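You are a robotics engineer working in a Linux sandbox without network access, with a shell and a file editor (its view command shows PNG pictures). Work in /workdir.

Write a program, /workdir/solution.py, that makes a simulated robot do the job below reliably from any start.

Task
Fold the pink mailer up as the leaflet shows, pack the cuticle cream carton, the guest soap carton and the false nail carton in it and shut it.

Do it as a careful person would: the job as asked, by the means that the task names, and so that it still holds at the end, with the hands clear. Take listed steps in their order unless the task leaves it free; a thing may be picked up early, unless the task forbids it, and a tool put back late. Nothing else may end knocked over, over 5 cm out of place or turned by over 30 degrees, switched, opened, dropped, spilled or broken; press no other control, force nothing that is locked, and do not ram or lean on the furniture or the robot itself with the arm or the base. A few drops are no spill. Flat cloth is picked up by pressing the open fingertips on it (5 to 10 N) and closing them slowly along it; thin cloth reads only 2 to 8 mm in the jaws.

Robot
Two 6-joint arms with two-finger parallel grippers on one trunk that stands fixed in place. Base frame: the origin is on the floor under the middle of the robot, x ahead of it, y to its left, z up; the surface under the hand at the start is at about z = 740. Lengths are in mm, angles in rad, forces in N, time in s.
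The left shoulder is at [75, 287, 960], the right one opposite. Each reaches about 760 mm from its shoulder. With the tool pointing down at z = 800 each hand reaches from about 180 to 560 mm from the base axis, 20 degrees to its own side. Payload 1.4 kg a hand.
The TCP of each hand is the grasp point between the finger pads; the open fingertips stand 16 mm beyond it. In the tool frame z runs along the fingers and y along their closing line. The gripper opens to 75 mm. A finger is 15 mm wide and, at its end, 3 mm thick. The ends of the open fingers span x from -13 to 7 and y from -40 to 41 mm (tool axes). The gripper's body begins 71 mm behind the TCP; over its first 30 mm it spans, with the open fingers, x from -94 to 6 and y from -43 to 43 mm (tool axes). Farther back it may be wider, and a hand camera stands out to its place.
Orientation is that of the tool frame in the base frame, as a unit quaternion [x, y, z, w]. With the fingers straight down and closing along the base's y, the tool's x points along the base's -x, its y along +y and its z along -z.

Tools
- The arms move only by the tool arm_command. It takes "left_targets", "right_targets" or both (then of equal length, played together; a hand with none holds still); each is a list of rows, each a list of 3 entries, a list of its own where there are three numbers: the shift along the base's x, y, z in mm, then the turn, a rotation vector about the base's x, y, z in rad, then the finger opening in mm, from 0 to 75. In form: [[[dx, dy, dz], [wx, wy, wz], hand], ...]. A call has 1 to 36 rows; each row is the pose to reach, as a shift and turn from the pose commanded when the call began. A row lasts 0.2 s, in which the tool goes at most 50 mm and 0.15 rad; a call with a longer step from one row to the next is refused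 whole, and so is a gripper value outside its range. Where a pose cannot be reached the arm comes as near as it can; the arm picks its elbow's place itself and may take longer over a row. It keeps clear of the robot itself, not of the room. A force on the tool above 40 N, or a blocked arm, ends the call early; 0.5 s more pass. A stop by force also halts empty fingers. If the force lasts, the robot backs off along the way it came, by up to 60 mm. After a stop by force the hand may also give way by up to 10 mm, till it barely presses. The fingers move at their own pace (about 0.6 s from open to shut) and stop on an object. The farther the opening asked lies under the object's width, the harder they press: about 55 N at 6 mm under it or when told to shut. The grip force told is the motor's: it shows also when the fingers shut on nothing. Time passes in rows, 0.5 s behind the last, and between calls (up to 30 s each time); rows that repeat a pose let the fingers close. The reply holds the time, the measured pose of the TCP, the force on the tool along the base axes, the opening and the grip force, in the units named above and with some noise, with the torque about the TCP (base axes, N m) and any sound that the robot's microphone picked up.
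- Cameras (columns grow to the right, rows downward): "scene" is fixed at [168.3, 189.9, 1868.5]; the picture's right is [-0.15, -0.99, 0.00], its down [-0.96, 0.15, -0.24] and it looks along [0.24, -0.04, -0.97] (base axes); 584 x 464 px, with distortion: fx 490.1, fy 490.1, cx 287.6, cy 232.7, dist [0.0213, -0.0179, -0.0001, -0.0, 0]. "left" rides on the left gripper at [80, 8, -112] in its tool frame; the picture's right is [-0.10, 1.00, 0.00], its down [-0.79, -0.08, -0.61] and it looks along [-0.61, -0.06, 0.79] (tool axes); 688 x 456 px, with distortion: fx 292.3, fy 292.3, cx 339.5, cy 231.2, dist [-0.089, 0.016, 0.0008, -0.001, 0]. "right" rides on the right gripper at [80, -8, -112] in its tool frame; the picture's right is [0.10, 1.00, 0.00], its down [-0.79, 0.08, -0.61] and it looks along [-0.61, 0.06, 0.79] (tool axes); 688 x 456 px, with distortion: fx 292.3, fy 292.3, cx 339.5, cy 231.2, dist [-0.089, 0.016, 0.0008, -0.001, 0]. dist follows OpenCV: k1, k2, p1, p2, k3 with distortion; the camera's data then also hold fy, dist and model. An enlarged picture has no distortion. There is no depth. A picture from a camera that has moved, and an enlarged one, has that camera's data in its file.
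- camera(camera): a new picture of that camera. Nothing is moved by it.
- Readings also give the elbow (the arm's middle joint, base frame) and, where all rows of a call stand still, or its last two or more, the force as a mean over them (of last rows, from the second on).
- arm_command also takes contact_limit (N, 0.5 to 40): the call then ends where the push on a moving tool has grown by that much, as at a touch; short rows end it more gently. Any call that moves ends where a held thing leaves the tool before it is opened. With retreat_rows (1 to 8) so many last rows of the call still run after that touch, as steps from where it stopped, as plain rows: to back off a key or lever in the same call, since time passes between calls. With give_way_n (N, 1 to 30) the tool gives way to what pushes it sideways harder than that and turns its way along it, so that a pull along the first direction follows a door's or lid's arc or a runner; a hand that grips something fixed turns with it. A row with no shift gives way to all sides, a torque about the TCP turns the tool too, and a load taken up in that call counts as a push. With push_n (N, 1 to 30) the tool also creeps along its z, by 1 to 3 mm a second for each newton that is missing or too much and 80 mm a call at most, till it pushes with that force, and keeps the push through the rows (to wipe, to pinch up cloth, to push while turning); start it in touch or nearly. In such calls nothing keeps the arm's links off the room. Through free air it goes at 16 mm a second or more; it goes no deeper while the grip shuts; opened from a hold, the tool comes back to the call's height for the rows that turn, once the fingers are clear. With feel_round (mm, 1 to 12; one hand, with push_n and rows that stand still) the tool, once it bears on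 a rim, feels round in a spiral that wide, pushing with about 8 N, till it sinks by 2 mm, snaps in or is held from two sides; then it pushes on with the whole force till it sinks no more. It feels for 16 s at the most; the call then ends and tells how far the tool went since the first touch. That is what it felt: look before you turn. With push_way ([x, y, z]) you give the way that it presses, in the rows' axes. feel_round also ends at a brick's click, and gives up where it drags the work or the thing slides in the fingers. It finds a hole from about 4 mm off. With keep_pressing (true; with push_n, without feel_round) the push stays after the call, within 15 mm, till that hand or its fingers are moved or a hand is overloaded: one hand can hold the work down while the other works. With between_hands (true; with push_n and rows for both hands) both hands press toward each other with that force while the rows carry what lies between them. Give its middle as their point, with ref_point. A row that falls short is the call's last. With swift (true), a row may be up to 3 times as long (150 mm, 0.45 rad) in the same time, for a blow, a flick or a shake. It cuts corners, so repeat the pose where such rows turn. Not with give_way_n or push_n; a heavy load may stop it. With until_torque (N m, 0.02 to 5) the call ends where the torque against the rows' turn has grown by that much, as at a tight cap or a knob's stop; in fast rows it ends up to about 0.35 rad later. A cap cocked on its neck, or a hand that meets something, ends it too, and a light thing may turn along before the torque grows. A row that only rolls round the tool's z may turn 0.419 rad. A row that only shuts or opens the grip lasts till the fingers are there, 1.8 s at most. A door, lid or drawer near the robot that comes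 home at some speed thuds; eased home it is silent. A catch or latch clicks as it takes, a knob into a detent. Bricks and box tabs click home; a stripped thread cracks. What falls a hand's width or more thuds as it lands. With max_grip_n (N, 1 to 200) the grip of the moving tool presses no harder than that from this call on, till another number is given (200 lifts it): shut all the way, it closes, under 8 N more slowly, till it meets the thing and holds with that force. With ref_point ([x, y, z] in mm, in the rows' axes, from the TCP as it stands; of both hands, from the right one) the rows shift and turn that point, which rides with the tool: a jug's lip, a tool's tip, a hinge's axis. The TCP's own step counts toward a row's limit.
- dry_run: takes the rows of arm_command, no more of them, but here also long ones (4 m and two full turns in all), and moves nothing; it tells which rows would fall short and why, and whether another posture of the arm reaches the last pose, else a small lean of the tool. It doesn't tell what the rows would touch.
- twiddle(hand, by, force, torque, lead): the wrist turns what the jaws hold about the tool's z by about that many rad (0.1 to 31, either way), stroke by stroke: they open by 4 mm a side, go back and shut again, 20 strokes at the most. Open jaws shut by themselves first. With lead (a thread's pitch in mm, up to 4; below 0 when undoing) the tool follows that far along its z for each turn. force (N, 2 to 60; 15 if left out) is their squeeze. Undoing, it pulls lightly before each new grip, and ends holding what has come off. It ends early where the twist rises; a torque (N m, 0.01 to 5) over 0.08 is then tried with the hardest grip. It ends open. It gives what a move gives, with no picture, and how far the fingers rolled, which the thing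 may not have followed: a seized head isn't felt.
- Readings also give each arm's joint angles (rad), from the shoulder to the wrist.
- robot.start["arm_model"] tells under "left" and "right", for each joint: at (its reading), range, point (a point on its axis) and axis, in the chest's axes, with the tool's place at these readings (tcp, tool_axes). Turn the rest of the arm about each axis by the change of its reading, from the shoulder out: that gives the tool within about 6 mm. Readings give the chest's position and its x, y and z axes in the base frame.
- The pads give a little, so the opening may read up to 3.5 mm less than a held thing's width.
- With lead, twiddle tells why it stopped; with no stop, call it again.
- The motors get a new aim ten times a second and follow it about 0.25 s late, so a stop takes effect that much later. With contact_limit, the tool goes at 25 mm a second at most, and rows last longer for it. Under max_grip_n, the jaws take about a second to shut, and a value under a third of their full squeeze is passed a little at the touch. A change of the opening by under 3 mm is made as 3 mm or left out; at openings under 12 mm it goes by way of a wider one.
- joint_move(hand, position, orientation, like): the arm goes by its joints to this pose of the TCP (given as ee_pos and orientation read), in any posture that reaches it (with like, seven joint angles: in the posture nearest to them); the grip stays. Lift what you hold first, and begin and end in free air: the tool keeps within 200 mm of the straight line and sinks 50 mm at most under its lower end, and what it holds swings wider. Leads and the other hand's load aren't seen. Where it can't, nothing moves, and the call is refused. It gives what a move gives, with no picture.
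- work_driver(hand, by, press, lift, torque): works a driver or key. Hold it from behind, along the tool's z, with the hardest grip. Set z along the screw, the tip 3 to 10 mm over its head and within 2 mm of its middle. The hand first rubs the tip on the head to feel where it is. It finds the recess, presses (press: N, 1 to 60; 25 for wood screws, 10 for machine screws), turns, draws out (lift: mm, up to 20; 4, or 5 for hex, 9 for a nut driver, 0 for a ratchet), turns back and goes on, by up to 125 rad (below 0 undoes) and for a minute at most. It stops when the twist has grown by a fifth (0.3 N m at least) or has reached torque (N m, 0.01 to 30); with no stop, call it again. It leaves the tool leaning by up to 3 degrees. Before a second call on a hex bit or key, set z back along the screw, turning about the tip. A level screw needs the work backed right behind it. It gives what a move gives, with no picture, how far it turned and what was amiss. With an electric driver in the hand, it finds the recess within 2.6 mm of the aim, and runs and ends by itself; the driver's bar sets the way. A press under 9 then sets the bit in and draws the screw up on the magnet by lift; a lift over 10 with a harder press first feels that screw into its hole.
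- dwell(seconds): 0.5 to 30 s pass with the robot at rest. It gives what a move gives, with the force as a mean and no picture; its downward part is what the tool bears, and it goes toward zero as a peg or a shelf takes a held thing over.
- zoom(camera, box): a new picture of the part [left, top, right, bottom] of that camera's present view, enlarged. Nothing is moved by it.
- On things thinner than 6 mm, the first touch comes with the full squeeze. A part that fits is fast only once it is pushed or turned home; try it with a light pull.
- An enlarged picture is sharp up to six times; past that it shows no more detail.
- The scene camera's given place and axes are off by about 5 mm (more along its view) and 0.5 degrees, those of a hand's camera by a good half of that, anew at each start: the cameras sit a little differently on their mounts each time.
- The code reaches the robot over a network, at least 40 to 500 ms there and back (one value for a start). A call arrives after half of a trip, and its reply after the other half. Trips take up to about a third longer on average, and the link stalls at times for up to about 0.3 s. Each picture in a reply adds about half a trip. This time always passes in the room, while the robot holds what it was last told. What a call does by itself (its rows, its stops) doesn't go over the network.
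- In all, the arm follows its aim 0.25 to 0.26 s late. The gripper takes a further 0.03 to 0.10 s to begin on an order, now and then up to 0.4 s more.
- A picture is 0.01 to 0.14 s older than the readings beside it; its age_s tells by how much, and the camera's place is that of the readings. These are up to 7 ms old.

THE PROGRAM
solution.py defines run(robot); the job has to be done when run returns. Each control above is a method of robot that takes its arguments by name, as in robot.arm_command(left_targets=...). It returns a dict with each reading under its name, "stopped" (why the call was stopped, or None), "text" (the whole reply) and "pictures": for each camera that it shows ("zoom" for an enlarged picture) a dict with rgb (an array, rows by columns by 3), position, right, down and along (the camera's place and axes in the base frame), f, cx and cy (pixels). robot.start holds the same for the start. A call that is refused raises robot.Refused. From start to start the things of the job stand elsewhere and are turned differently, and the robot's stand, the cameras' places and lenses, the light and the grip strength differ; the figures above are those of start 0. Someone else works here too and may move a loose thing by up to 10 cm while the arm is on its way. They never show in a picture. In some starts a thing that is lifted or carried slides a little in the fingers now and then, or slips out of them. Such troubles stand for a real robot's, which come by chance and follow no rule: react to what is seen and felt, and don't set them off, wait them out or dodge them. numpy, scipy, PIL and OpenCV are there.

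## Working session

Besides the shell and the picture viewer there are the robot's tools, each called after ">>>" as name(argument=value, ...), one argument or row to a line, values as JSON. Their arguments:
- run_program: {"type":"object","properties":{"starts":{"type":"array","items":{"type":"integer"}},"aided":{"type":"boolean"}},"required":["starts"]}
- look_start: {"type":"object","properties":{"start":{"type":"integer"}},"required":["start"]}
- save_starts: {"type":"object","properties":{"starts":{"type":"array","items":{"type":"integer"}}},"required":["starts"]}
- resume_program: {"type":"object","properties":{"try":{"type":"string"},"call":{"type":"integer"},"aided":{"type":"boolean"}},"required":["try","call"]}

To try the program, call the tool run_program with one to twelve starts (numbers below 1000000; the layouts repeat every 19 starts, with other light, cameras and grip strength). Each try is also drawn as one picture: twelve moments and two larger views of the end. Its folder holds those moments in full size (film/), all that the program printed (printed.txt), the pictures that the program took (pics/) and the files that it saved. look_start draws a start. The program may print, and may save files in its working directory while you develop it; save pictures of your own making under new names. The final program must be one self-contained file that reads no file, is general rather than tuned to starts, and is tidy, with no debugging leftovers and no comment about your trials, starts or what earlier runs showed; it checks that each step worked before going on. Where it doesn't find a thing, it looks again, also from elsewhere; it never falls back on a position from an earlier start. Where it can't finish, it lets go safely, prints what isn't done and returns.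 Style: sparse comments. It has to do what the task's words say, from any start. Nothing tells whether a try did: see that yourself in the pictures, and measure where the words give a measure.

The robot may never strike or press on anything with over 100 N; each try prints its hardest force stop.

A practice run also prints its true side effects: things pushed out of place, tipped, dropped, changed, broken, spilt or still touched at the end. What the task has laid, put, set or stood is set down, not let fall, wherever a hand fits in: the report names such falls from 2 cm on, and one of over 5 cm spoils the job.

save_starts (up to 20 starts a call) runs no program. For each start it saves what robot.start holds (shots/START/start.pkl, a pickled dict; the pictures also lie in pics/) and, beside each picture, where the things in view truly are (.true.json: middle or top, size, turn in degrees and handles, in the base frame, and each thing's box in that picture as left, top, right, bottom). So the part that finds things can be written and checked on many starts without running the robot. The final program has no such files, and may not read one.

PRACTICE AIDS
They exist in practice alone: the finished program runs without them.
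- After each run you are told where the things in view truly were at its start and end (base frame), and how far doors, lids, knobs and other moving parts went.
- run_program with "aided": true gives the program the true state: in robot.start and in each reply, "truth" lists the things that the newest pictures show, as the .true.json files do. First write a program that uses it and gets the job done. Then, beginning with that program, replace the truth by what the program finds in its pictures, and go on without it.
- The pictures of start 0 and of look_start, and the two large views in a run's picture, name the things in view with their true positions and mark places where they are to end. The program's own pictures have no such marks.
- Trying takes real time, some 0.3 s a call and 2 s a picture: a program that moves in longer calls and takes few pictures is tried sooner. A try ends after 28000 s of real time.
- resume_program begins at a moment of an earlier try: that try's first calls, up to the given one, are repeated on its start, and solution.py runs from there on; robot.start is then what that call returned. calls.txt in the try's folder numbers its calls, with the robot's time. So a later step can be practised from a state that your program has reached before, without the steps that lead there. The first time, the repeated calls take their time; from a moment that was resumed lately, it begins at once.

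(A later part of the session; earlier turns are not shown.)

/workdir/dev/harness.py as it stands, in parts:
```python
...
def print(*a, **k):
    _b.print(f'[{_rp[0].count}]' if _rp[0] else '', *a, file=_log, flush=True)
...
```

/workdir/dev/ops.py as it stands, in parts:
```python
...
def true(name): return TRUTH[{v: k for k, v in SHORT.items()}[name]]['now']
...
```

View /workdir/tmp/a.png

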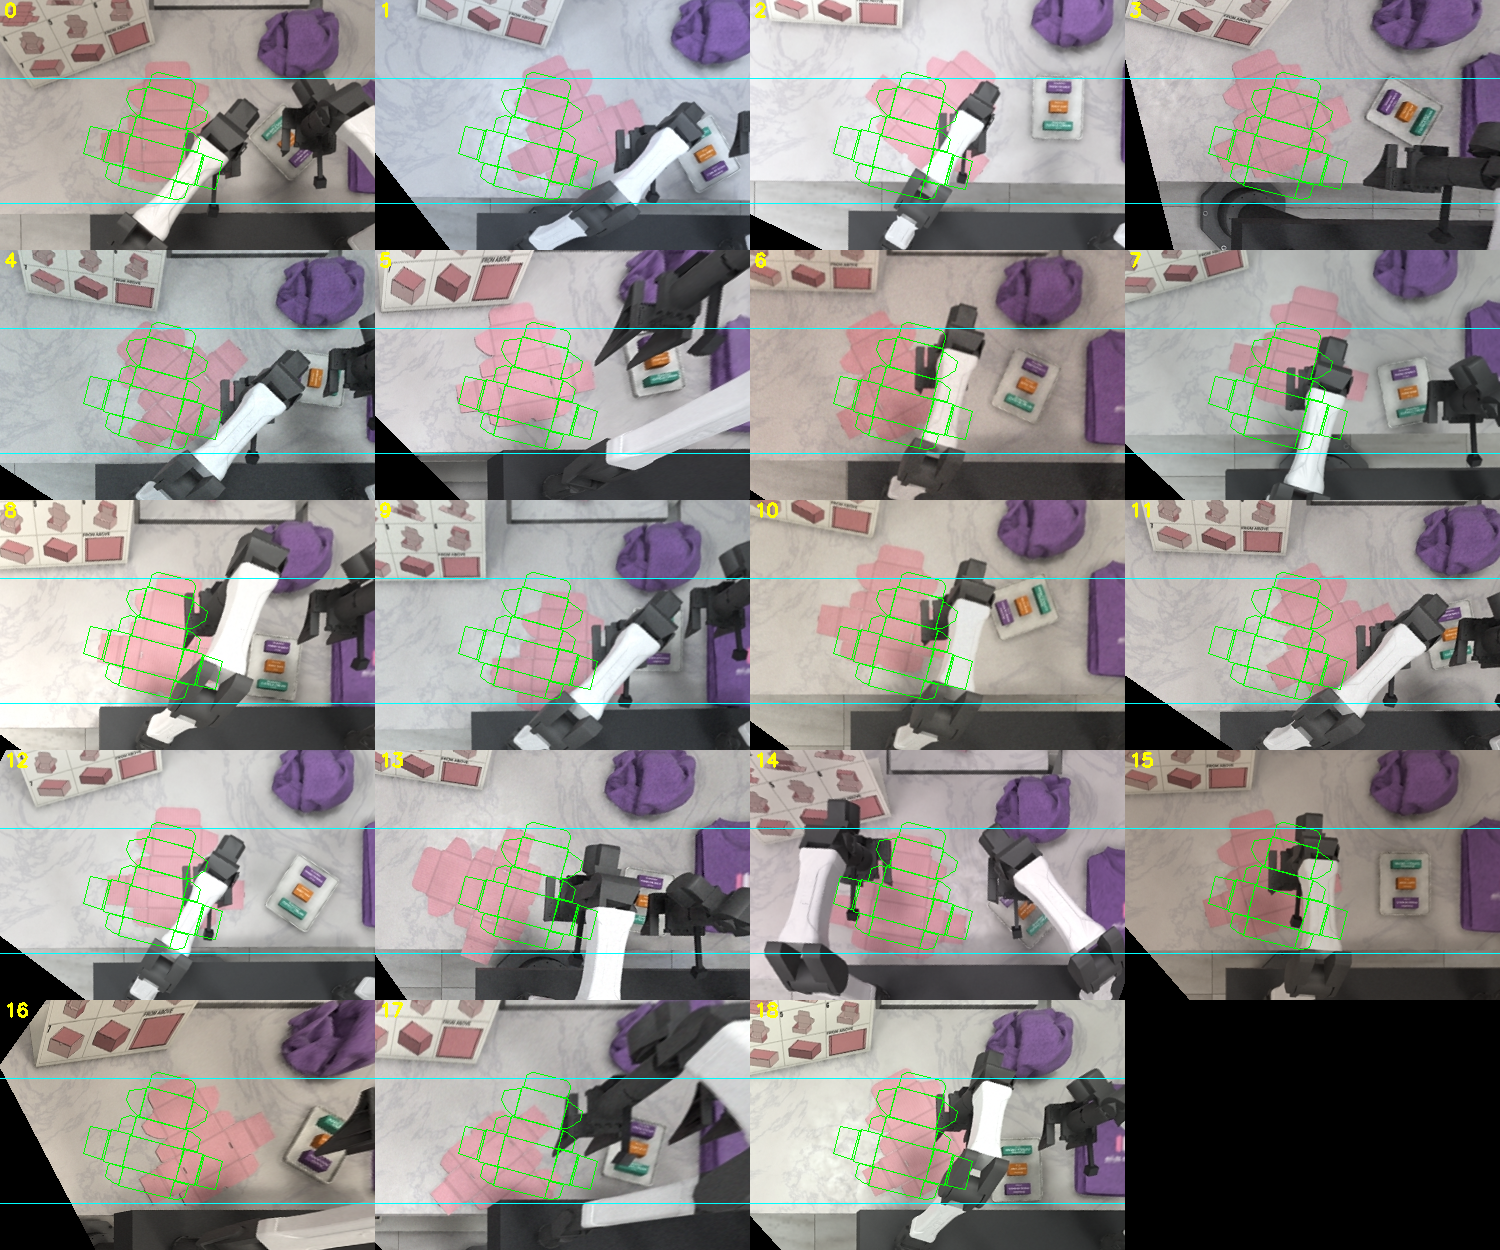

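```bash
cd /workdir && df -h /workdir | tail -1; du -sh runs; python3 - <<'P'
import json,pickle,numpy as np
for n in range(19):
    s=pickle.load(open(f'shots/{n}/start.pkl','rb')); T={t['name']:t for t in json.load(open(f'shots/{n}/pics/000_scene.true.json'))['things'] if 'centre' in t}
    print(n,s['chest position'],T['pink mailer']['centre'][2],np.round(s['pictures']['scene']['position']),[T[k]['size'] for k in T if 'carton' in k][:1],[int(np.percentile(s['pictures'][c]['rgb'].mean(2),85)) for c in ('scene','left','right')])
P
grep -h "heard" runs/08[2-5]*/trace.txt | cut -c1-20,100-200
```

```text
/dev/vda        252G  5.7G   76G   7% /
4.1G	runs
0 [0.1, -0.2, 960.1] 741.0 [ 168.  190. 1868.] [[90.0, 26.0, 18.0]] [179, 170, 162]
1 [0.2, -0.0, 960.0] 741.0 [ 122.  546. 2207.] [[90.0, 26.0, 18.0]] [206, 189, 195]
2 [0.2, 0.0, 960.0] 741.0 [  55.  302. 2297.] [[90.0, 26.0, 18.0]] [231, 222, 186]
3 [-0.0, -0.0, 960.1] 741.0 [ 394.  884. 1722.] [[90.0, 26.0, 18.0]] [193, 171, 203]
4 [-0.0, -0.1, 960.0] 741.0 [ 180.  324. 1880.] [[90.0, 26.0, 18.0]] [191, 164, 165]
5 [-0.3, -0.0, 960.1] 741.0 [-120.  856. 1434.] [[90.0, 26.0, 18.0]] [211, 203, 171]
6 [0.2, 0.0, 960.0] 741.0 [ 139.  416. 1949.] [[90.0, 26.0, 18.0]] [182, 192, 165]
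7 [0.0, -0.0, 960.0] 741.0 [ 301.  335. 1930.] [[90.0, 26.0, 18.0]] [188, 187, 166]
8 [-0.1, 0.2, 959.9] 741.0 [  -5.  497. 1828.] [[90.0, 26.0, 18.0]] [239, 207, 196]
9 [-0.1, 0.1, 959.9] 741.0 [ 104.  386. 1904.] [[90.0, 26.0, 18.0]] [202, 173, 183]
10 [0.1, 0.1, 960.0] 741.0 [ 166.  452. 1930.] [[90.0, 26.0, 18.0]] [195, 202, 206]
11 [0.0, 0.0, 960.1] 741.0 [ 174.  341. 1884.] [[90.0, 26.0, 18.0]] [194, 165, 182]
12 [-0.0, -0.1, 960.0] 741.0 [ 102.  323. 2238.] [[90.0, 26.0, 18.0]] [215, 214, 199]
13 [-0.1, 0.0, 960.1] 741.0 [ 269.  580. 1912.] [[90.0, 26.0, 18.0]] [205, 164, 180]
14 [0.1, 0.1, 960.1] 741.0 [ 179.  -32. 1848.] [[90.0, 26.0, 18.0]] [193, 188, 170]
15 [0.0, 0.1, 960.0] 741.0 [ 232.  499. 1936.] [[90.0, 26.0, 18.0]] [154, 191, 148]
16 [0.0, 0.2, 960.1] 741.0 [  71.  908. 1426.] [[90.0, 26.0, 18.0]] [182, 183, 169]
17 [0.0, -0.0, 960.0] 741.0 [-135.  896. 1604.] [[90.0, 26.0, 18.0]] [210, 173, 171]
18 [0.2, -0.1, 960.0] 741.0 [  -4.  654. 2176.] [[90.0, 26.0, 18.0]] [220, 210, 172]
[558] r tip [-14.6 -8.7  heard: click
```

```bash
cd /workdir && ls dev tmp | head -120 && cat dev/c0_base.py dev/c1_arm.py
```

```text
dev:
c0_base.py
c1_arm.py
c2_blank.py
c3_world.py
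c4_room.py
common.py
dbg.py
e1.py
e10.py
e11.py
e12.py
e13.py
e14.py
e15.py
e16.py
e17.py
e18.py
e19.py
e2.py
e20.py
e21.py
e22.py
e23.py
e24.py
e25.py
e26.py
e27.py
e28.py
e29.py
e29_085.py
e3.py
e4.py
e5.py
e6.py
e7.py
e8.py
e9.py
harness.py
lg.sh
lib0.py
mk.sh
model.py
mont.py
ops.py
ops_085.py
pv.sh
replay.py
tr.sh

tmp:
a.png
a0.png
a1.png
a2.png
a3.png
a4.png
b0.png
b1.png
b2.png
b3.png
b4.png
bearL050.png
bearL140.png
bearLz.png
c0.png
c1.png
c2.png
c3.png
c4.png
cal.pkl
cal.py
cal2.py
chk.py
clear.py
d0.png
d1.png
d2.png
d3.png
dry.py
dry2.py
dry3.py
dry4.py
dryS.pkl
e.png
fearL050.png
fearL140.png
fearLz.png
fr.py
geo.py
k1.py
load.py
log.txt
maps.py
p0.png
p1.png
p2.png
peel20.png
peel22.png
peel31.png
peel36.png
r1.py
r2.py
r3.py
rect.py
replies.pkl
rp.py
sc0.png
sc1.png
sc2.png
sc3.png
scan.py
scan2.py
site.py
stiff.py
t.py
t1.py
z.png
import heapq
import re

import cv2
import numpy as np
from scipy.spatial.distance import cdist
from scipy.spatial.transform import Rotation as Rot

TABLE = 740.0
BOARD = 2.8
UP = np.array([0.0, 0.0, 1.0])
DOWN = np.diag([-1.0, 1.0, -1.0])


class Failed(Exception):
    """A step that could not be done."""


def vec(*values):
    return np.array(values, float)


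def rv(rotvec):
    return Rot.from_rotvec(rotvec).as_matrix()


def rz(degrees):
    return rv([0, 0, np.radians(degrees)])


def log(R):
    return Rot.from_matrix(R).as_rotvec()


def heading(degrees):
    return rz(degrees)[:, 0]


def bearing(v):
    return np.degrees(np.arctan2(v[1], v[0]))


def wrap(degrees):
    return (degrees + 180) % 360 - 180


def hand(facing=0.0, ahead=0.0, left=0.0):
    """A hand whose camera is opposite to `facing`, its fingertips swung ahead and to the left."""
    return rz(facing) @ rv([0, -np.radians(ahead), 0]) @ rv([np.radians(left), 0, 0]) @ DOWN


class Chain:
    """An arm's kinematics in closed form: a swivel, three pitch joints, a wrist swing and a roll."""

    def __init__(self, model, chest):
        joints = [0, 1, 3, 4, 5, 6]
        at, limits, point, axis = (np.array(model[k], float)[joints] for k in ('at', 'range', 'point', 'axis'))
        point, tcp = point + chest, np.add(model['tcp'], chest)
        R = Rot.from_matrix(np.transpose(model['tool_axes'])).as_matrix()
        self.foot = point[0] * (1, 1, 0)
        swivel = bearing(axis[1]) - 90
        radial = heading(swivel)
        wrist = point[5] + axis[5] * ((point[4] - point[5]) @ axis[5])
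        self.tool = (tcp - wrist) @ R
        wrist_angles = Rot.from_matrix(rz(-swivel) @ R @ DOWN).as_euler('YXZ')
        plane = [(p - self.foot) @ radial - 1j * p[2] for p in (*point[1:4], wrist)]
        self.shoulder, self.links = plane[0], np.diff(plane)
        self.links[2] *= np.exp(-1j * wrist_angles[0])
        self.bend = np.angle(self.links[1] / self.links[0])
        self.zero = vec(np.radians(swivel), 0, 0, *wrist_angles)
        sign = np.sign([axis[0, 2], 1, 1, 1, axis[4] @ radial, -axis[5] @ R[:, 2]])
        self.limits = np.sort(self.zero[:, None] + sign[:, None] * (limits - at[:, None]), axis=1)
        self.limits[2] = 0.3 - self.bend, 2.98 - at[2]

    def fk(self, q):
        """Tool position and rotation, and a point on and the direction of each joint axis."""
        pitch = np.cumsum(q[1:4])
        plane = self.shoulder + np.cumsum([0, *(self.links * np.exp(1j * pitch))])
        swivel = rz(np.degrees(q[0]))
        points = self.foot + np.outer(plane.real, swivel[:, 0]) - np.outer(plane.imag, UP)
        R = swivel @ Rot.from_euler('YXZ', [pitch[2], q[4], q[5]]).as_matrix() @ DOWN
        swing = swivel[:, 0] * np.cos(pitch[2]) - UP * np.sin(pitch[2])
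        axes = np.array([UP, *[swivel[:, 1]] * 3, swing, -R[:, 2]])
        return points[3] + R @ self.tool, R, np.array([self.foot, *points, points[3]]), axes

    def ik(self, p, R):
        wrist = p - R @ self.tool - self.foot
        swivel = bearing(wrist)
        pitch, swing, roll = Rot.from_matrix(rz(-swivel) @ R @ DOWN).as_euler('YXZ')
        span = np.hypot(*wrist[:2]) - 1j * wrist[2] - self.shoulder - self.links[2] * np.exp(1j * pitch)
        a, b = abs(self.links[:2])
        elbow = np.arccos(np.clip((abs(span) ** 2 - a * a - b * b) / (2 * a * b), -1, 1)) - self.bend
        upper = np.angle(span / (self.links[0] + self.links[1] * np.exp(1j * elbow)))
        return vec(np.radians(swivel), upper, elbow, pitch - upper - elbow, swing, roll)

    def slack(self, q):
        return min((q - self.limits[:, 0]).min(), (self.limits[:, 1] - q).min())


class Pose:
    """Where a fingertip is to be: finger 0 is the middle, +1 and -1 the pads on either side."""

    def __init__(self, tip, R, grip=0.0, finger=0, force=(0, 0, 0), squeeze=0.0):
        self.tip, self.R, self.grip, self.finger = np.array(tip, float), R, grip, finger
        self.force, self.squeeze = np.array(force, float), squeeze

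    @property
    def offset(self):
        return vec(0, self.finger * self.grip / 2, 18)

    @property
    def tcp(self):
        return self.tip - self.R @ self.offset

    def resting(self):
        """Raised so that the fingertip's lowest corner is at the height given for the tip."""
        sides = [self.finger * 3, 0] if self.finger else [-3 - self.grip / 2, 3 + self.grip / 2]
        return self.but(-UP * min(self.R[2] @ (x, y, 0) for x in (-4, 6) for y in sides))

    def but(self, shift=(0, 0, 0), **changes):
        return Pose(**{**vars(self), 'tip': self.tip + shift, **changes})

    def toward(self, other, share):
        def mix(a, b):
            return a + (b - a) * share
        return Pose(mix(self.tip, other.tip), rv(log(other.R @ self.R.T) * share) @ self.R,
                    mix(self.grip, other.grip), mix(self.finger, other.finger), mix(self.force, other.force),
                    other.squeeze)


class Arm:
    """One arm with the errors of its readings: joint zeros, sag, the base's place and the camera's."""

    GIVE = 1e-3 / vec(330, 330, 330, 17, 11.5, 11.5)
    FLEX = 1e-3 / 1100
    FRICTION = np.radians([0.12, 0.15, 0.15, 0.33, 0.33, 0.4])
    PLAY = np.radians(0.08)
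    SPREAD = np.r_[np.radians([1, 1, 1, 2.5, 1.5, 2.5]), [1e-5] * 2, np.radians([0.8] * 3), [8] * 3,
                   np.radians([0.4] * 3), [2.5] * 3]

    def __init__(self, name, start):
        self.name = name
        self.chain = Chain(start['arm_model'][name], vec(*start['chest position']).round(-1))
        self.error = np.zeros(len(self.SPREAD))
        self.lead = np.zeros(6)
        self.read(start)
        self.let_rest()
        self.goal = self.now(Pose(UP, DOWN, self.opening))

    def read(self, reply):
        self.p = vec(*reply[self.name + '_ee_pos'])
        self.R = Rot.from_quat(reply[self.name + '_orientation']).as_matrix()
        self.opening = reply[self.name + '_opening']
        self.felt = vec(*reply[self.name + '_contact_force'])
        self.q = self.chain.ik(self.p, self.R)

    def let_rest(self):
        """With nothing touched, the reading tells what the motors were last told."""
        self.told = self.chain.fk(self.q + self.lead)[:2]

    def levers(self, q):
        p, _, points, _ = self.chain.fk(q)
        return (p - points[1:3]) @ heading(np.degrees(q[0])) - 300

    def true(self, q):
        q = q + self.error[:6] + self.PLAY * -self.lead / self.FRICTION
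        q[1:3] += self.error[6:8] * self.levers(q)
        p, R = self.chain.fk(q)[:2]
        base, pivot = rv(self.error[8:11]), self.chain.foot + UP * 900
        return base @ (p - pivot) + pivot + self.error[11:14], base @ R

    def twists(self, eye, eye_axes):
        """How each error turns and shifts the hand's camera."""
        _, _, points, axes = self.chain.fk(self.q)
        turn = np.r_[axes, axes[1:3] * self.levers(self.q)[:, None], np.eye(3), np.zeros((3, 3)),
                     eye_axes.T, np.zeros((3, 3))]
        about = np.r_[points, points[1:3], [self.chain.foot + UP * 900] * 6, [eye] * 6]
        shift = np.cross(about, turn)
        shift[11:14], shift[17:20] = np.eye(3), eye_axes.T
        return np.c_[turn, shift]

    def eye(self, p, R):
        """The true place of the camera that is read at p, R."""
        tcp, tool = self.true(self.q)
        fix = tool @ self.R.T
        return tcp + fix @ (p - self.p + R @ self.error[17:20]), fix @ R @ rv(self.error[14:17])

    def now(self, like=None):
        """The true present pose, told by the same fingertip as the goal."""
        like = like or self.goal
        p, R = self.true(self.q - self.FLEX * self.torque(self.q, like))
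        return like.but(tip=p + R @ like.offset, R=R, force=(0, 0, 0))

    def torque(self, q, pose):
        p, R, points, axes = self.chain.fk(q)
        return np.cross(axes, p + R @ pose.offset - points) @ pose.force

    def joints(self, pose):
        p, R = pose.tcp, pose.R
        for _ in range(3):
            q = self.chain.ik(p, R)
            true_p, true_R = self.true(q)
            p, R = p + pose.tcp - true_p, pose.R @ true_R.T @ R
        return self.chain.ik(p, R)

    def reaches(self, *poses, slack=0.03):
        return all(self.chain.slack(self.joints(pose)) > slack for pose in poses)

    def leaned(self, pose):
        """The pose with the fingers swung outward as far as it takes to reach it."""
        axis = np.cross(heading(bearing(pose.tip - self.chain.foot)), UP)
        for lean in range(0, 65, 4):
            tried = pose.but(R=rv(axis * np.radians(lean)) @ pose.R)
            if self.reaches(tried, slack=0.06):
                return tried
        return pose

    def rows(self, poses):
        """Rows that lead the soft joints through the poses, ahead by their friction and the force."""
        out = []
        (p0, R0), before = self.told, self.joints(self.goal)
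        for pose in poses:
            q = self.joints(pose)
            self.lead = np.clip(self.lead + 3 * (q - before), -self.FRICTION, self.FRICTION)
            before = q
            p, R = self.told = self.chain.fk(q + self.lead + (self.GIVE + self.FLEX) * self.torque(q, pose))[:2]
            out.append([(p - p0).tolist(), log(R @ R0.T).tolist(), float(np.clip(pose.grip - pose.squeeze, 0, 75))])
        self.goal = poses[-1]
        return out


class Arms:
    """Both arms, moved in true coordinates."""

    def __init__(self, robot):
        self.robot = robot
        self.left, self.right = Arm('left', robot.start), Arm('right', robot.start)

    def call(self, control, **arguments):
        reply = self.reply = getattr(self.robot, control)(**arguments)
        if 'left_ee_pos' in reply:
            self.left.read(reply)
            self.right.read(reply)
        return reply

    def move(self, paths, speed=35.0, **options):
        """Plays {arm: poses}, speed in mm a row; False if the robot cut it short."""
        steps = {}
        for arm, path in paths.items():
            steps[arm], at = [], arm.goal
            for pose in path:
                n = int(np.ceil(max(np.linalg.norm(pose.tcp - at.tcp) / speed,
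                                    np.linalg.norm(log(pose.R @ at.R.T)) / min(0.11, 0.015 * speed),
                                    np.linalg.norm(pose.force - at.force) / 3, 0.5)))
                steps[arm] += [at.toward(pose, (i + 1) / n) for i in range(n)]
                at = pose
            if not arm.reaches(*steps[arm], slack=0):
                raise Failed(f'the {arm.name} hand cannot reach {pose.tip.round()}')
        count = max(map(len, steps.values()))
        first = 0
        while first < count:
            rows = range(first, min(count, first + 36))
            targets = {arm.name + '_targets': arm.rows([poses[min(i, len(poses) - 1)] for i in rows])
                       for arm, poses in steps.items()}
            reply = self.call('arm_command', **targets, **options)
            stop, first = reply['stopped'] or '', rows[-1] + 1
            if stop or 'out of reach' in reply['text']:
                print('CUT', stop, [l for l in reply['text'].split('\n') if 'reach' in l])
                for arm in steps:
                    arm.told, arm.goal = (arm.p, arm.R), arm.now()
                if 'left the tool' not in stop:
                    return False
                first = min(rows[0] + int(re.search(r'row (\d+)', stop)[1]), count - 1)
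        return True

    def track(self, arm, path, speed, every=2, limit=14, **options):
        """Follows the poses, making up on the way for what the soft joints lose sideways."""
        extra = np.zeros(3)
        for i in range(0, len(path), every):
            part = path[i:i + every]
            if not self.move({arm: [pose.but(extra) for pose in part]}, speed, **options):
                return False
            extra += 0.7 * (part[-1].tip - arm.now().tip) * (1, 1, 0)
            extra *= limit / max(limit, np.linalg.norm(extra))
        return True

    def swing(self, ways):
        """Takes the hands along {arm: stations} by turning each joint evenly."""
        paths = {arm: [] for arm in ways}
        for arm, way in ways.items():
            way = way if isinstance(way, list) else [way]
            for start, end in zip([arm.goal, *way], way):
                a, b = arm.joints(start), arm.joints(end)
                for share in np.linspace(0, 1, int(abs(b - a).max() / 0.09) + 2)[1:]:
                    (p, R), pose = arm.true(a + share * (b - a)), start.toward(end, share)
                    paths[arm].append(pose.but(tip=p + R @ pose.offset, R=R))
                paths[arm].append(end)
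        return self.move(paths, 45)

    def settle(self, arm, within=1.0):
        """Brings a hand that touches nothing onto its goal."""
        for _ in range(3):
            self.move({arm: [arm.goal] * 2})
            if not within < np.linalg.norm(arm.now().tip - arm.goal.tip) < 15:
                break
            arm.told = arm.chain.fk(arm.chain.ik(*arm.told) - 0.7 * (arm.joints(arm.goal) - arm.q))[:2]

    def press(self, arm, pose, newtons=7):
        """Sets the fingertips down where the pose says and presses; gives the height they found."""
        self.move({arm: [pose.but(UP * 10)]})
        self.settle(arm)
        self.move({arm: [pose.but(UP * 2), pose.but(force=-UP * 7)]}, 6)
        for _ in range(4):
            sink = arm.now().tip[2] - arm.goal.tip[2] if arm.felt[2] > 5 else -2.5
            if abs(sink) < 1.2:
                break
            self.move({arm: [arm.goal.but(UP * sink)]})
        if newtons != 7:
            self.move({arm: [arm.goal.but(force=-UP * newtons)]})
        return arm.now().tip[2] - pose.tip[2]

    def land(self, arm, pose, newtons):
        """Sets the fingertips down where the pose says and presses; gives the height they found."""
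        self.move({arm: [pose.but(UP * 8)]})
        self.settle(arm)
        free = arm.felt[2]
        self.move({arm: [pose.but(UP * 2), pose]}, 3)
        for _ in range(8):
            if arm.felt[2] > max(free, 0) + 5:
                break
            self.move({arm: [arm.goal.but(-UP * 1.5)]})
        else:
            raise Failed(f'the {arm.name} hand finds nothing to press on')
        tip = arm.now(pose.but(force=-UP * arm.felt[2])).tip
        self.move({arm: [pose.but(tip=tip, force=-UP * newtons)]})
        return tip[2] - pose.tip[2]

    def release(self, arm, shift):
        at = arm.now()
        self.move({arm: [at, arm.leaned(at.but(shift))]}, 20)

    def insist(self, arm, way):
        """Pushes on along a way until the fingertip has got as far as its goal."""
        target = arm.goal.tip
        for _ in range(4):
            short = (target - arm.now().tip) @ way
            if short < 0.7 or (arm.goal.tip - target) @ way > 20:
                break
            self.move({arm: [arm.goal.but(way * min(short, 8))]})
        return short
```

```bash
cd /workdir && cat dev/c2_blank.py dev/c3_world.py
```

```text
def _blank():
    """The panels as they lie flat: x runs toward the lid, y to the left."""
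    def mirrored(half):
        return half + [(x, -y) for x, y in half[::-1]]

    out = [('floor', None, None, None, mirrored([(-51.5, 88.3), (51.5, 88.3)]), ()),
           ('front', 'floor', (-51.5, 0), (0, 1), mirrored([(-113.6, 85), (-51.5, 85)]), (3,)),
           ('back', 'floor', (51.5, 0), (0, -1), mirrored([(51.5, 85), (114.7, 85)]), ()),
           ('lid', 'back', (114.7, 0), (0, -1), mirrored([(114.7, 77), (214.2, 77)]), ()),
           ('flap', 'lid', (214.2, 0), (0, -1),
            mirrored([(214.2, 71.8), (250, 71.8), (257, 70), (263, 66), (268, 59), (270.5, 50)]),
            range(11))]
    ear = [(54.5, 85), (53.5, 127.5), (57.5, 131), (96, 131), (110.4, 105.7), (112, 85)]
    wing = [(117.5, 77), (119.5, 86), (123.5, 95), (132, 107.5), (144, 119), (159.5, 130),
            (187.5, 130), (207.5, 77)]
    for s, side in ((1, 'L'), (-1, 'R')):
        for name, parent, hinge, outline, free in (
                ('fear', 'front', 85, [(-x, y) for x, y in ear], range(5)),
                ('bear', 'back', 85, ear, range(5)),
                ('wing', 'lid', 77, wing, range(7)),
                ('outer', 'floor', 88.3, [(-52.5, 88.3), (-52.5, 151.4), (52.5, 151.4), (52.5, 88.3)], (0, 2)),
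                ('top', 'outer' + side, 151.4, [(-48.6, 151.4), (-48.6, 158), (48.6, 158), (48.6, 151.4)], (0, 2)),
                ('inner', 'top' + side, 158, [(-48.5, 158), (-45.3, 218.4), (45.3, 218.4), (48.5, 158)], range(3))):
            out.append((name + side, parent, (0, s * hinge), (s, 0), [(x, s * y) for x, y in outline], free))
    return out


class Blank:
    """The mailer as stiff panels on hinges."""

    def __init__(self):
        panels = _blank()
        self.names = [p[0] for p in panels]
        self.index = {n: i for i, n in enumerate(self.names)}
        self.parent = [self.index.get(p[1]) for p in panels]
        self.pivot = np.array([[*(p[2] or (0, 0)), 0] for p in panels], float)
        self.axis = np.array([[*(p[3] or (0, 0)), 0] for p in panels], float)
        self.outline = [np.array(p[4], float) for p in panels]
        self.chain = np.zeros((len(panels), len(panels)), bool)
        self.borders = []
        points = []
        for i, poly in enumerate(self.outline):
            j = i
            while j:
                self.chain[i, j] = True
                j = self.parent[j]
            step = np.roll(poly, -1, 0) - poly
            normal = step[:, ::-1] * (1, -1) / np.linalg.norm(step, axis=1)[:, None]
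            normal *= np.sign(((poly - poly.mean(0)) * normal).sum(1))[:, None]
            self.borders.append((normal, (poly * normal).sum(1)))
            for k in panels[i][5]:
                n = max(1, round(np.linalg.norm(step[k]) / 5))
                for t in (np.arange(n) + 0.5) / n:
                    p = poly[k] + t * step[k]
                    notch = self.names[i] == 'front' and abs(p[1]) < 15
                    tab = self.names[i].startswith('inner') and abs(p[0]) < 12
                    if not notch and not tab:
                        points.append((i, *p, 0, *normal[k], 0))
        for s in (1, -1):
            for x in (-6, 0, 6):
                points += [(0, x, s * 78.7, 0, 0, s, 0), (0, x, s * 84, 0, 0, -s, 0)]
            points += [(0, 10.5, s * 81.3, 0, -1, 0, 0), (0, -10.5, s * 81.3, 0, 1, 0, 0)]
        points = np.array(points, float)
        self.owner, self.points, self.outward = points[:, 0].astype(int), points[:, 1:4], points[:, 4:]

    def frames(self, place, angles):
        """Rotation and shift of each panel from flat coordinates to the base frame."""
        turns = Rot.from_rotvec(self.axis * np.radians(angles)[:, None]).as_matrix()
        R = np.empty_like(turns)
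        t = np.empty((len(turns), 3))
        R[0], t[0] = rz(place[2]), (place[0], place[1], TABLE + BOARD / 2)
        for i, j in enumerate(self.parent[1:], 1):
            R[i] = R[j] @ turns[i]
            t[i] = t[j] + (R[j] - R[i]) @ self.pivot[i]
        return R, t

    def hits(self, R, t, eye, points, grow=0.0):
        """For each panel and point, the share of the way from eye to point where the sight line crosses it."""
        out = np.full((len(R), len(points)), np.inf)
        for i, (normal, offset) in enumerate(self.borders):
            e, d = (eye - t[i]) @ R[i], (points - eye) @ R[i]
            k = -e[2] / np.where(abs(d[:, 2]) < 1e-9, 1e-9, d[:, 2])
            inside = ((e[:2] + k[:, None] * d[:, :2]) @ normal.T - offset).max(1) < grow
            out[i] = np.where(inside & (k > 0), k, np.inf)
        return out


BLANK = Blank()


class View:
    """A picture with its camera; R holds the picture's right, down and along as columns."""

    def __init__(self, picture):
        self.rgb = np.asarray(picture['rgb'], np.float32)
        self.p = np.array(picture['position'], float)
        self.R = Rot.from_matrix(np.array([picture[k] for k in ('right', 'down', 'along')], float).T).as_matrix()
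        self.f = np.array([picture['f'], picture.get('fy', picture['f'])], float)
        self.c = np.array([picture['cx'], picture['cy']], float)
        self.dist = np.array(picture.get('dist', np.zeros(5)), float)
        self.size = np.array(self.rgb.shape[1::-1])
        light = self.rgb.sum(2)
        bright = light > np.percentile(light, 40)
        tint = self.rgb[bright] / light[bright, None]
        grey = np.median(tint[tint[:, 0] - tint[:, 1] <= np.percentile(tint[:, 0] - tint[:, 1], 30)], axis=0)
        self.rgb = self.rgb / (3 * grey).astype(np.float32)
        self.light = self.rgb.mean(2)
        self.white = np.percentile(self.light, 85)
        self.red = self.rgb[..., 0] - self.rgb[..., 1]

    def project(self, points, p=None, R=None):
        q = (points - (self.p if p is None else p)) @ (self.R if R is None else R)
        x = q[..., :2] / np.maximum(q[..., 2:], 1e-3)
        r2 = np.minimum((x ** 2).sum(-1, keepdims=True), 3.0)
        k1, k2, p1, p2, k3 = self.dist
        uv = x * (1 + r2 * (k1 + r2 * (k2 + r2 * k3)) + 2 * (x @ (p2, p1))[..., None]) + r2 * (p2, p1)
        return np.clip(uv * self.f + self.c, -5000, 5000)

    def inside(self, uv, border=2):
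        return ((uv > border) & (uv < self.size - 1 - border)).all(-1)

    @staticmethod
    def sample(image, uv):
        uv = uv.astype(np.float32)
        return cv2.remap(image, uv[..., 0], uv[..., 1], cv2.INTER_LINEAR, borderMode=cv2.BORDER_REPLICATE)

    def rim(self, R, t):
        """The visible points of the cut edges, with their outward directions in the picture."""
        own = BLANK.owner
        points = np.einsum('nij,nj->ni', R[own], BLANK.points) + t[own]
        outward, normal = np.einsum('nij,nj->ni', R[own], BLANK.outward), R[own, :, 2]
        sight = self.p - points
        reach = np.linalg.norm(sight, axis=1)
        facing = (sight * normal).sum(1) / reach
        points = points + normal * (np.sign(facing) * BOARD / 2)[:, None]
        uv = self.project(points)
        along = self.project(points + np.cross(normal, outward)) - uv
        across = along[:, ::-1] * (1, -1) / (np.linalg.norm(along, axis=1)[:, None] + 1e-9)
        across *= np.sign(((self.project(points + outward) - uv) * across).sum(1))[:, None]
        k = BLANK.hits(R, t, self.p, points - outward, 1.0)
        k[own, np.arange(len(own))] = np.inf
        seen = ((1 - k.min(0)) * reach < 1.0) & (abs(facing) > 0.12) & self.inside(uv, 3)
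        seen &= (-sight @ self.R[:, 2] > 0.5 * reach) & (points[:, 2] > TABLE + 0.5)
        return own[seen], points[seen], uv[seen], across[seen]

    def edges(self, uv, across, span):
        """How far outward the nearest step from pink to not pink lies; nan where there is none."""
        s = np.arange(-span - 2, span + 2.01, 0.5)
        line = uv[:, None] + across[:, None] * s[:, None]
        side = across[:, None, ::-1] * (1, -1)
        red = sum(self.sample(self.red, line + d * side) for d in (-1.5, 0, 1.5)) / 3
        light = self.sample(self.light, line)
        fall = red[:, 2:-6] + red[:, 1:-7] - red[:, 6:-2] - red[:, 7:-1]
        inner, outer = red[:, :-8] / (light[:, :-8] + 5), red[:, 8:] / (light[:, 8:] + 5)
        peak = (fall >= np.roll(fall, 1, 1)) & (fall > np.roll(fall, -1, 1))
        peak &= (inner > 0.2) & (fall > 0.5 * red[:, :-8]) & (outer < 0.8 * inner)
        peak &= (light[:, 8:] > 0.5 * light[:, :-8]) & (light[:, :-8] > 0.25 * self.white) & self.inside(line[:, 4:-4])
        peak[:, [0, -1]] = False
        s = s[4:-4]
        j = np.where(peak, abs(s), np.inf).argmin(1).clip(1, len(s) - 2)
        n = np.arange(len(j))
        a, b, c = fall[n, j - 1], fall[n, j], fall[n, j + 1]
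        return np.where(peak[n, j], s[j] + 0.25 * (a - c) / np.minimum(a - 2 * b + c, -1e-6), np.nan)


class World:
    """What is known of the mailer and of the cameras' errors, as one Gaussian estimate."""

    def __init__(self, arms):
        self.arms = arms
        n = len(Arm.SPREAD)
        self.slots = {'place': slice(0, 3), 'angles': slice(3, 20), 'scene': slice(20, 26),
                      'left': slice(26, 26 + n), 'right': slice(26 + n, 26 + 2 * n)}
        self.x = np.zeros(26 + 2 * n)
        self.C = np.diag(np.r_[[1e3] * 3, [0] * 17, np.radians([0.5] * 3), [6] * 3, Arm.SPREAD, Arm.SPREAD] ** 2)
        self.place, self.angles = self.x[self.slots['place']], self.x[self.slots['angles']]
        for arm in (arms.left, arms.right):
            arm.error = self.x[self.slots[arm.name]]

    def frames(self):
        return BLANK.frames(self.place, self.angles)

    def point(self, x, y, z=0.0):
        """From the mailer's axes, z above the table, to the base frame."""
        return vec(*self.place[:2], TABLE) + rz(self.place[2]) @ (x, y, z)

    def on(self, panel, x, y, z=0.0, **angles):
        """A point of a panel, given as it lies flat, with some hinges at other angles."""
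        bent = self.angles.copy()
        for name, angle in angles.items():
            bent[BLANK.index[name]] = angle
        R, t = BLANK.frames(self.place, bent)
        return R[BLANK.index[panel]] @ (x, y, z) + t[BLANK.index[panel]]

    def hand(self, facing=0.0, ahead=0.0, left=0.0):
        return hand(self.place[2] + facing, ahead, left)

    def along(self, x, y, z=0.0):
        return rz(self.place[2]) @ (x, y, z)

    def expect(self, spread, **angles):
        for name, angle in angles.items():
            self.angles[BLANK.index[name]] = angle
        self.doubt(**dict.fromkeys(angles, spread))

    def doubt(self, mm=0.0, **angles):
        """Forgets what a push may have changed."""
        self.C[range(3), range(3)] += vec(mm, mm, mm / 2) ** 2
        for name, spread in angles.items():
            i = 3 + BLANK.index[name]
            self.C[i, i] += spread ** 2

    def view(self, camera, box=None):
        reply = self.arms.call('zoom', camera=camera, box=box) if box else self.arms.call('camera', camera=camera)
        view = View(reply['pictures']['zoom' if box else camera])
        view.camera, view.told = camera, (view.p, view.R)
        self.aim(view)
        return view

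    def aim(self, view, jitter=np.zeros(6)):
        """Puts the view's camera where it truly is; gives the twists of the errors behind that."""
        twists = np.zeros((len(self.x) + 6, 6))
        slot = self.slots[view.camera]
        if view.camera == 'scene':
            p, R = view.told[0] + self.x[slot][3:], rv(self.x[slot][:3]) @ view.told[1]
            about = p
        else:
            arm = getattr(self.arms, view.camera)
            p, R = arm.eye(*view.told)
            twists[slot], about = arm.twists(p, R), arm.p
        twists[-6:] = np.block([[np.eye(3), np.cross(about, np.eye(3))], [np.zeros((3, 3)), np.eye(3)]])
        if view.camera == 'scene':
            twists[slot] = twists[-6:]
        view.p, view.R = about + rv(jitter[:3]) @ (p - about) + jitter[3:], rv(jitter[:3]) @ R
        return twists

    def slopes(self, view, twists, R, t, own, points, across):
        """How far each edge point moves across its edge in the picture for each unknown."""
        uv = view.project(points)
        pull = np.stack([((view.project(points + step) - uv) * across).sum(1) for step in np.eye(3)], 1)
        wrench = np.c_[np.cross(points, pull), pull]
        J = -wrench @ twists.T
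        axes = np.radians(np.r_[[UP], np.einsum('nij,nj->ni', R, BLANK.axis)])
        pivots = np.r_[t[:1], np.einsum('nij,nj->ni', R, BLANK.pivot) + t]
        J[:, :2] = pull[:, :2]
        J[:, 2:20] = wrench @ np.c_[axes, np.cross(pivots, axes)].T
        J[:, 3:20] *= BLANK.chain[own]
        return J

    def fit(self, view):
        """Moves the estimate onto the edges seen; gives the share of the predicted edges that were found."""
        n = len(self.x)
        noise = np.r_[np.radians([0.12] * 3), [0.5] * 3] * (0.1 if view.camera == 'scene' else 1)
        prior, C0 = np.r_[self.x, np.zeros(6)], np.diag(np.r_[np.zeros(n), noise ** 2])
        C0[:n, :n] = self.C
        x, C = prior, C0
        for shrink in (1, 0.7, 0.45, 0.3, 0.2, 0.1, 0, 0):
            twists = self.aim(view, x[n:])
            R, t = self.frames()
            own, points, uv, across = view.rim(R, t)
            if len(own) < 12:
                break
            J = self.slopes(view, twists, R, t, own, points, across)
            reach = np.clip(3 * shrink * np.sqrt((J @ C0 * J).sum(1)), 3, 40)
            miss = view.edges(uv, across, reach.max())
            found = abs(miss) < reach
            J, miss, scale = J[found], miss[found], reach[found] / 5
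            target, left = miss + J @ (x - prior), miss
            for _ in range(4):
                weight = 1 / (1 + (left / scale) ** 2) / (1.5 * scale) ** 2
                C = np.linalg.solve(np.eye(n + 6) + C0 @ (J.T * weight) @ J, C0)
                step = C @ (J.T @ (weight * target))
                left = target - J @ step
            x = prior + step
            self.x[:] = x[:n]
        else:
            share = (abs(left) < 1.2).sum() / len(own)
            self.last = (share, len(own), np.median(abs(left)) if len(left) else 9, x[n:])
            if share > 0.3:
                self.C = (C + C.T)[:n, :n] / 2
                self.aim(view, x[n:])
                return share
        self.x[:] = prior[:n]
        self.aim(view)
        return 0.0

    def find_flat(self):
        """Looks for the flat blank anywhere on the table."""
        view, cell = self.view('scene'), 4.0
        x, y = np.meshgrid(np.arange(-200, 1100, cell), np.arange(-700, 1000, cell))
        uv = view.project(np.stack([x, y, np.full_like(x, TABLE)], -1))
        red, light = view.sample(view.red, uv), view.sample(view.light, uv)
        pink = ((red > 0.2 * light) & (light > 0.4 * view.white) & view.inside(uv)).astype(np.float32)
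        best = (0, None)
        for yaw in range(-180, 180, 3):
            shape = np.zeros((161, 161), np.float32)
            for poly in BLANK.outline:
                cv2.fillPoly(shape, [np.int32(poly @ rz(yaw)[:2, :2].T / cell + 80.5)], 1)
            shape = 2 * shape - cv2.dilate(shape, np.ones((11, 11)))
            _, score, _, (i, j) = cv2.minMaxLoc(cv2.matchTemplate(pink, shape, cv2.TM_CCORR))
            best = max(best, (score / (shape > 0).sum(), (x[j + 80, i + 80], y[j + 80, i + 80], yaw)))
        if best[0] < 0.4:
            return 0.0
        self.place[:] = best[1]
        self.C[:3], self.C[:, :3] = 0, 0
        self.doubt(15)
        return self.fit(view)
```

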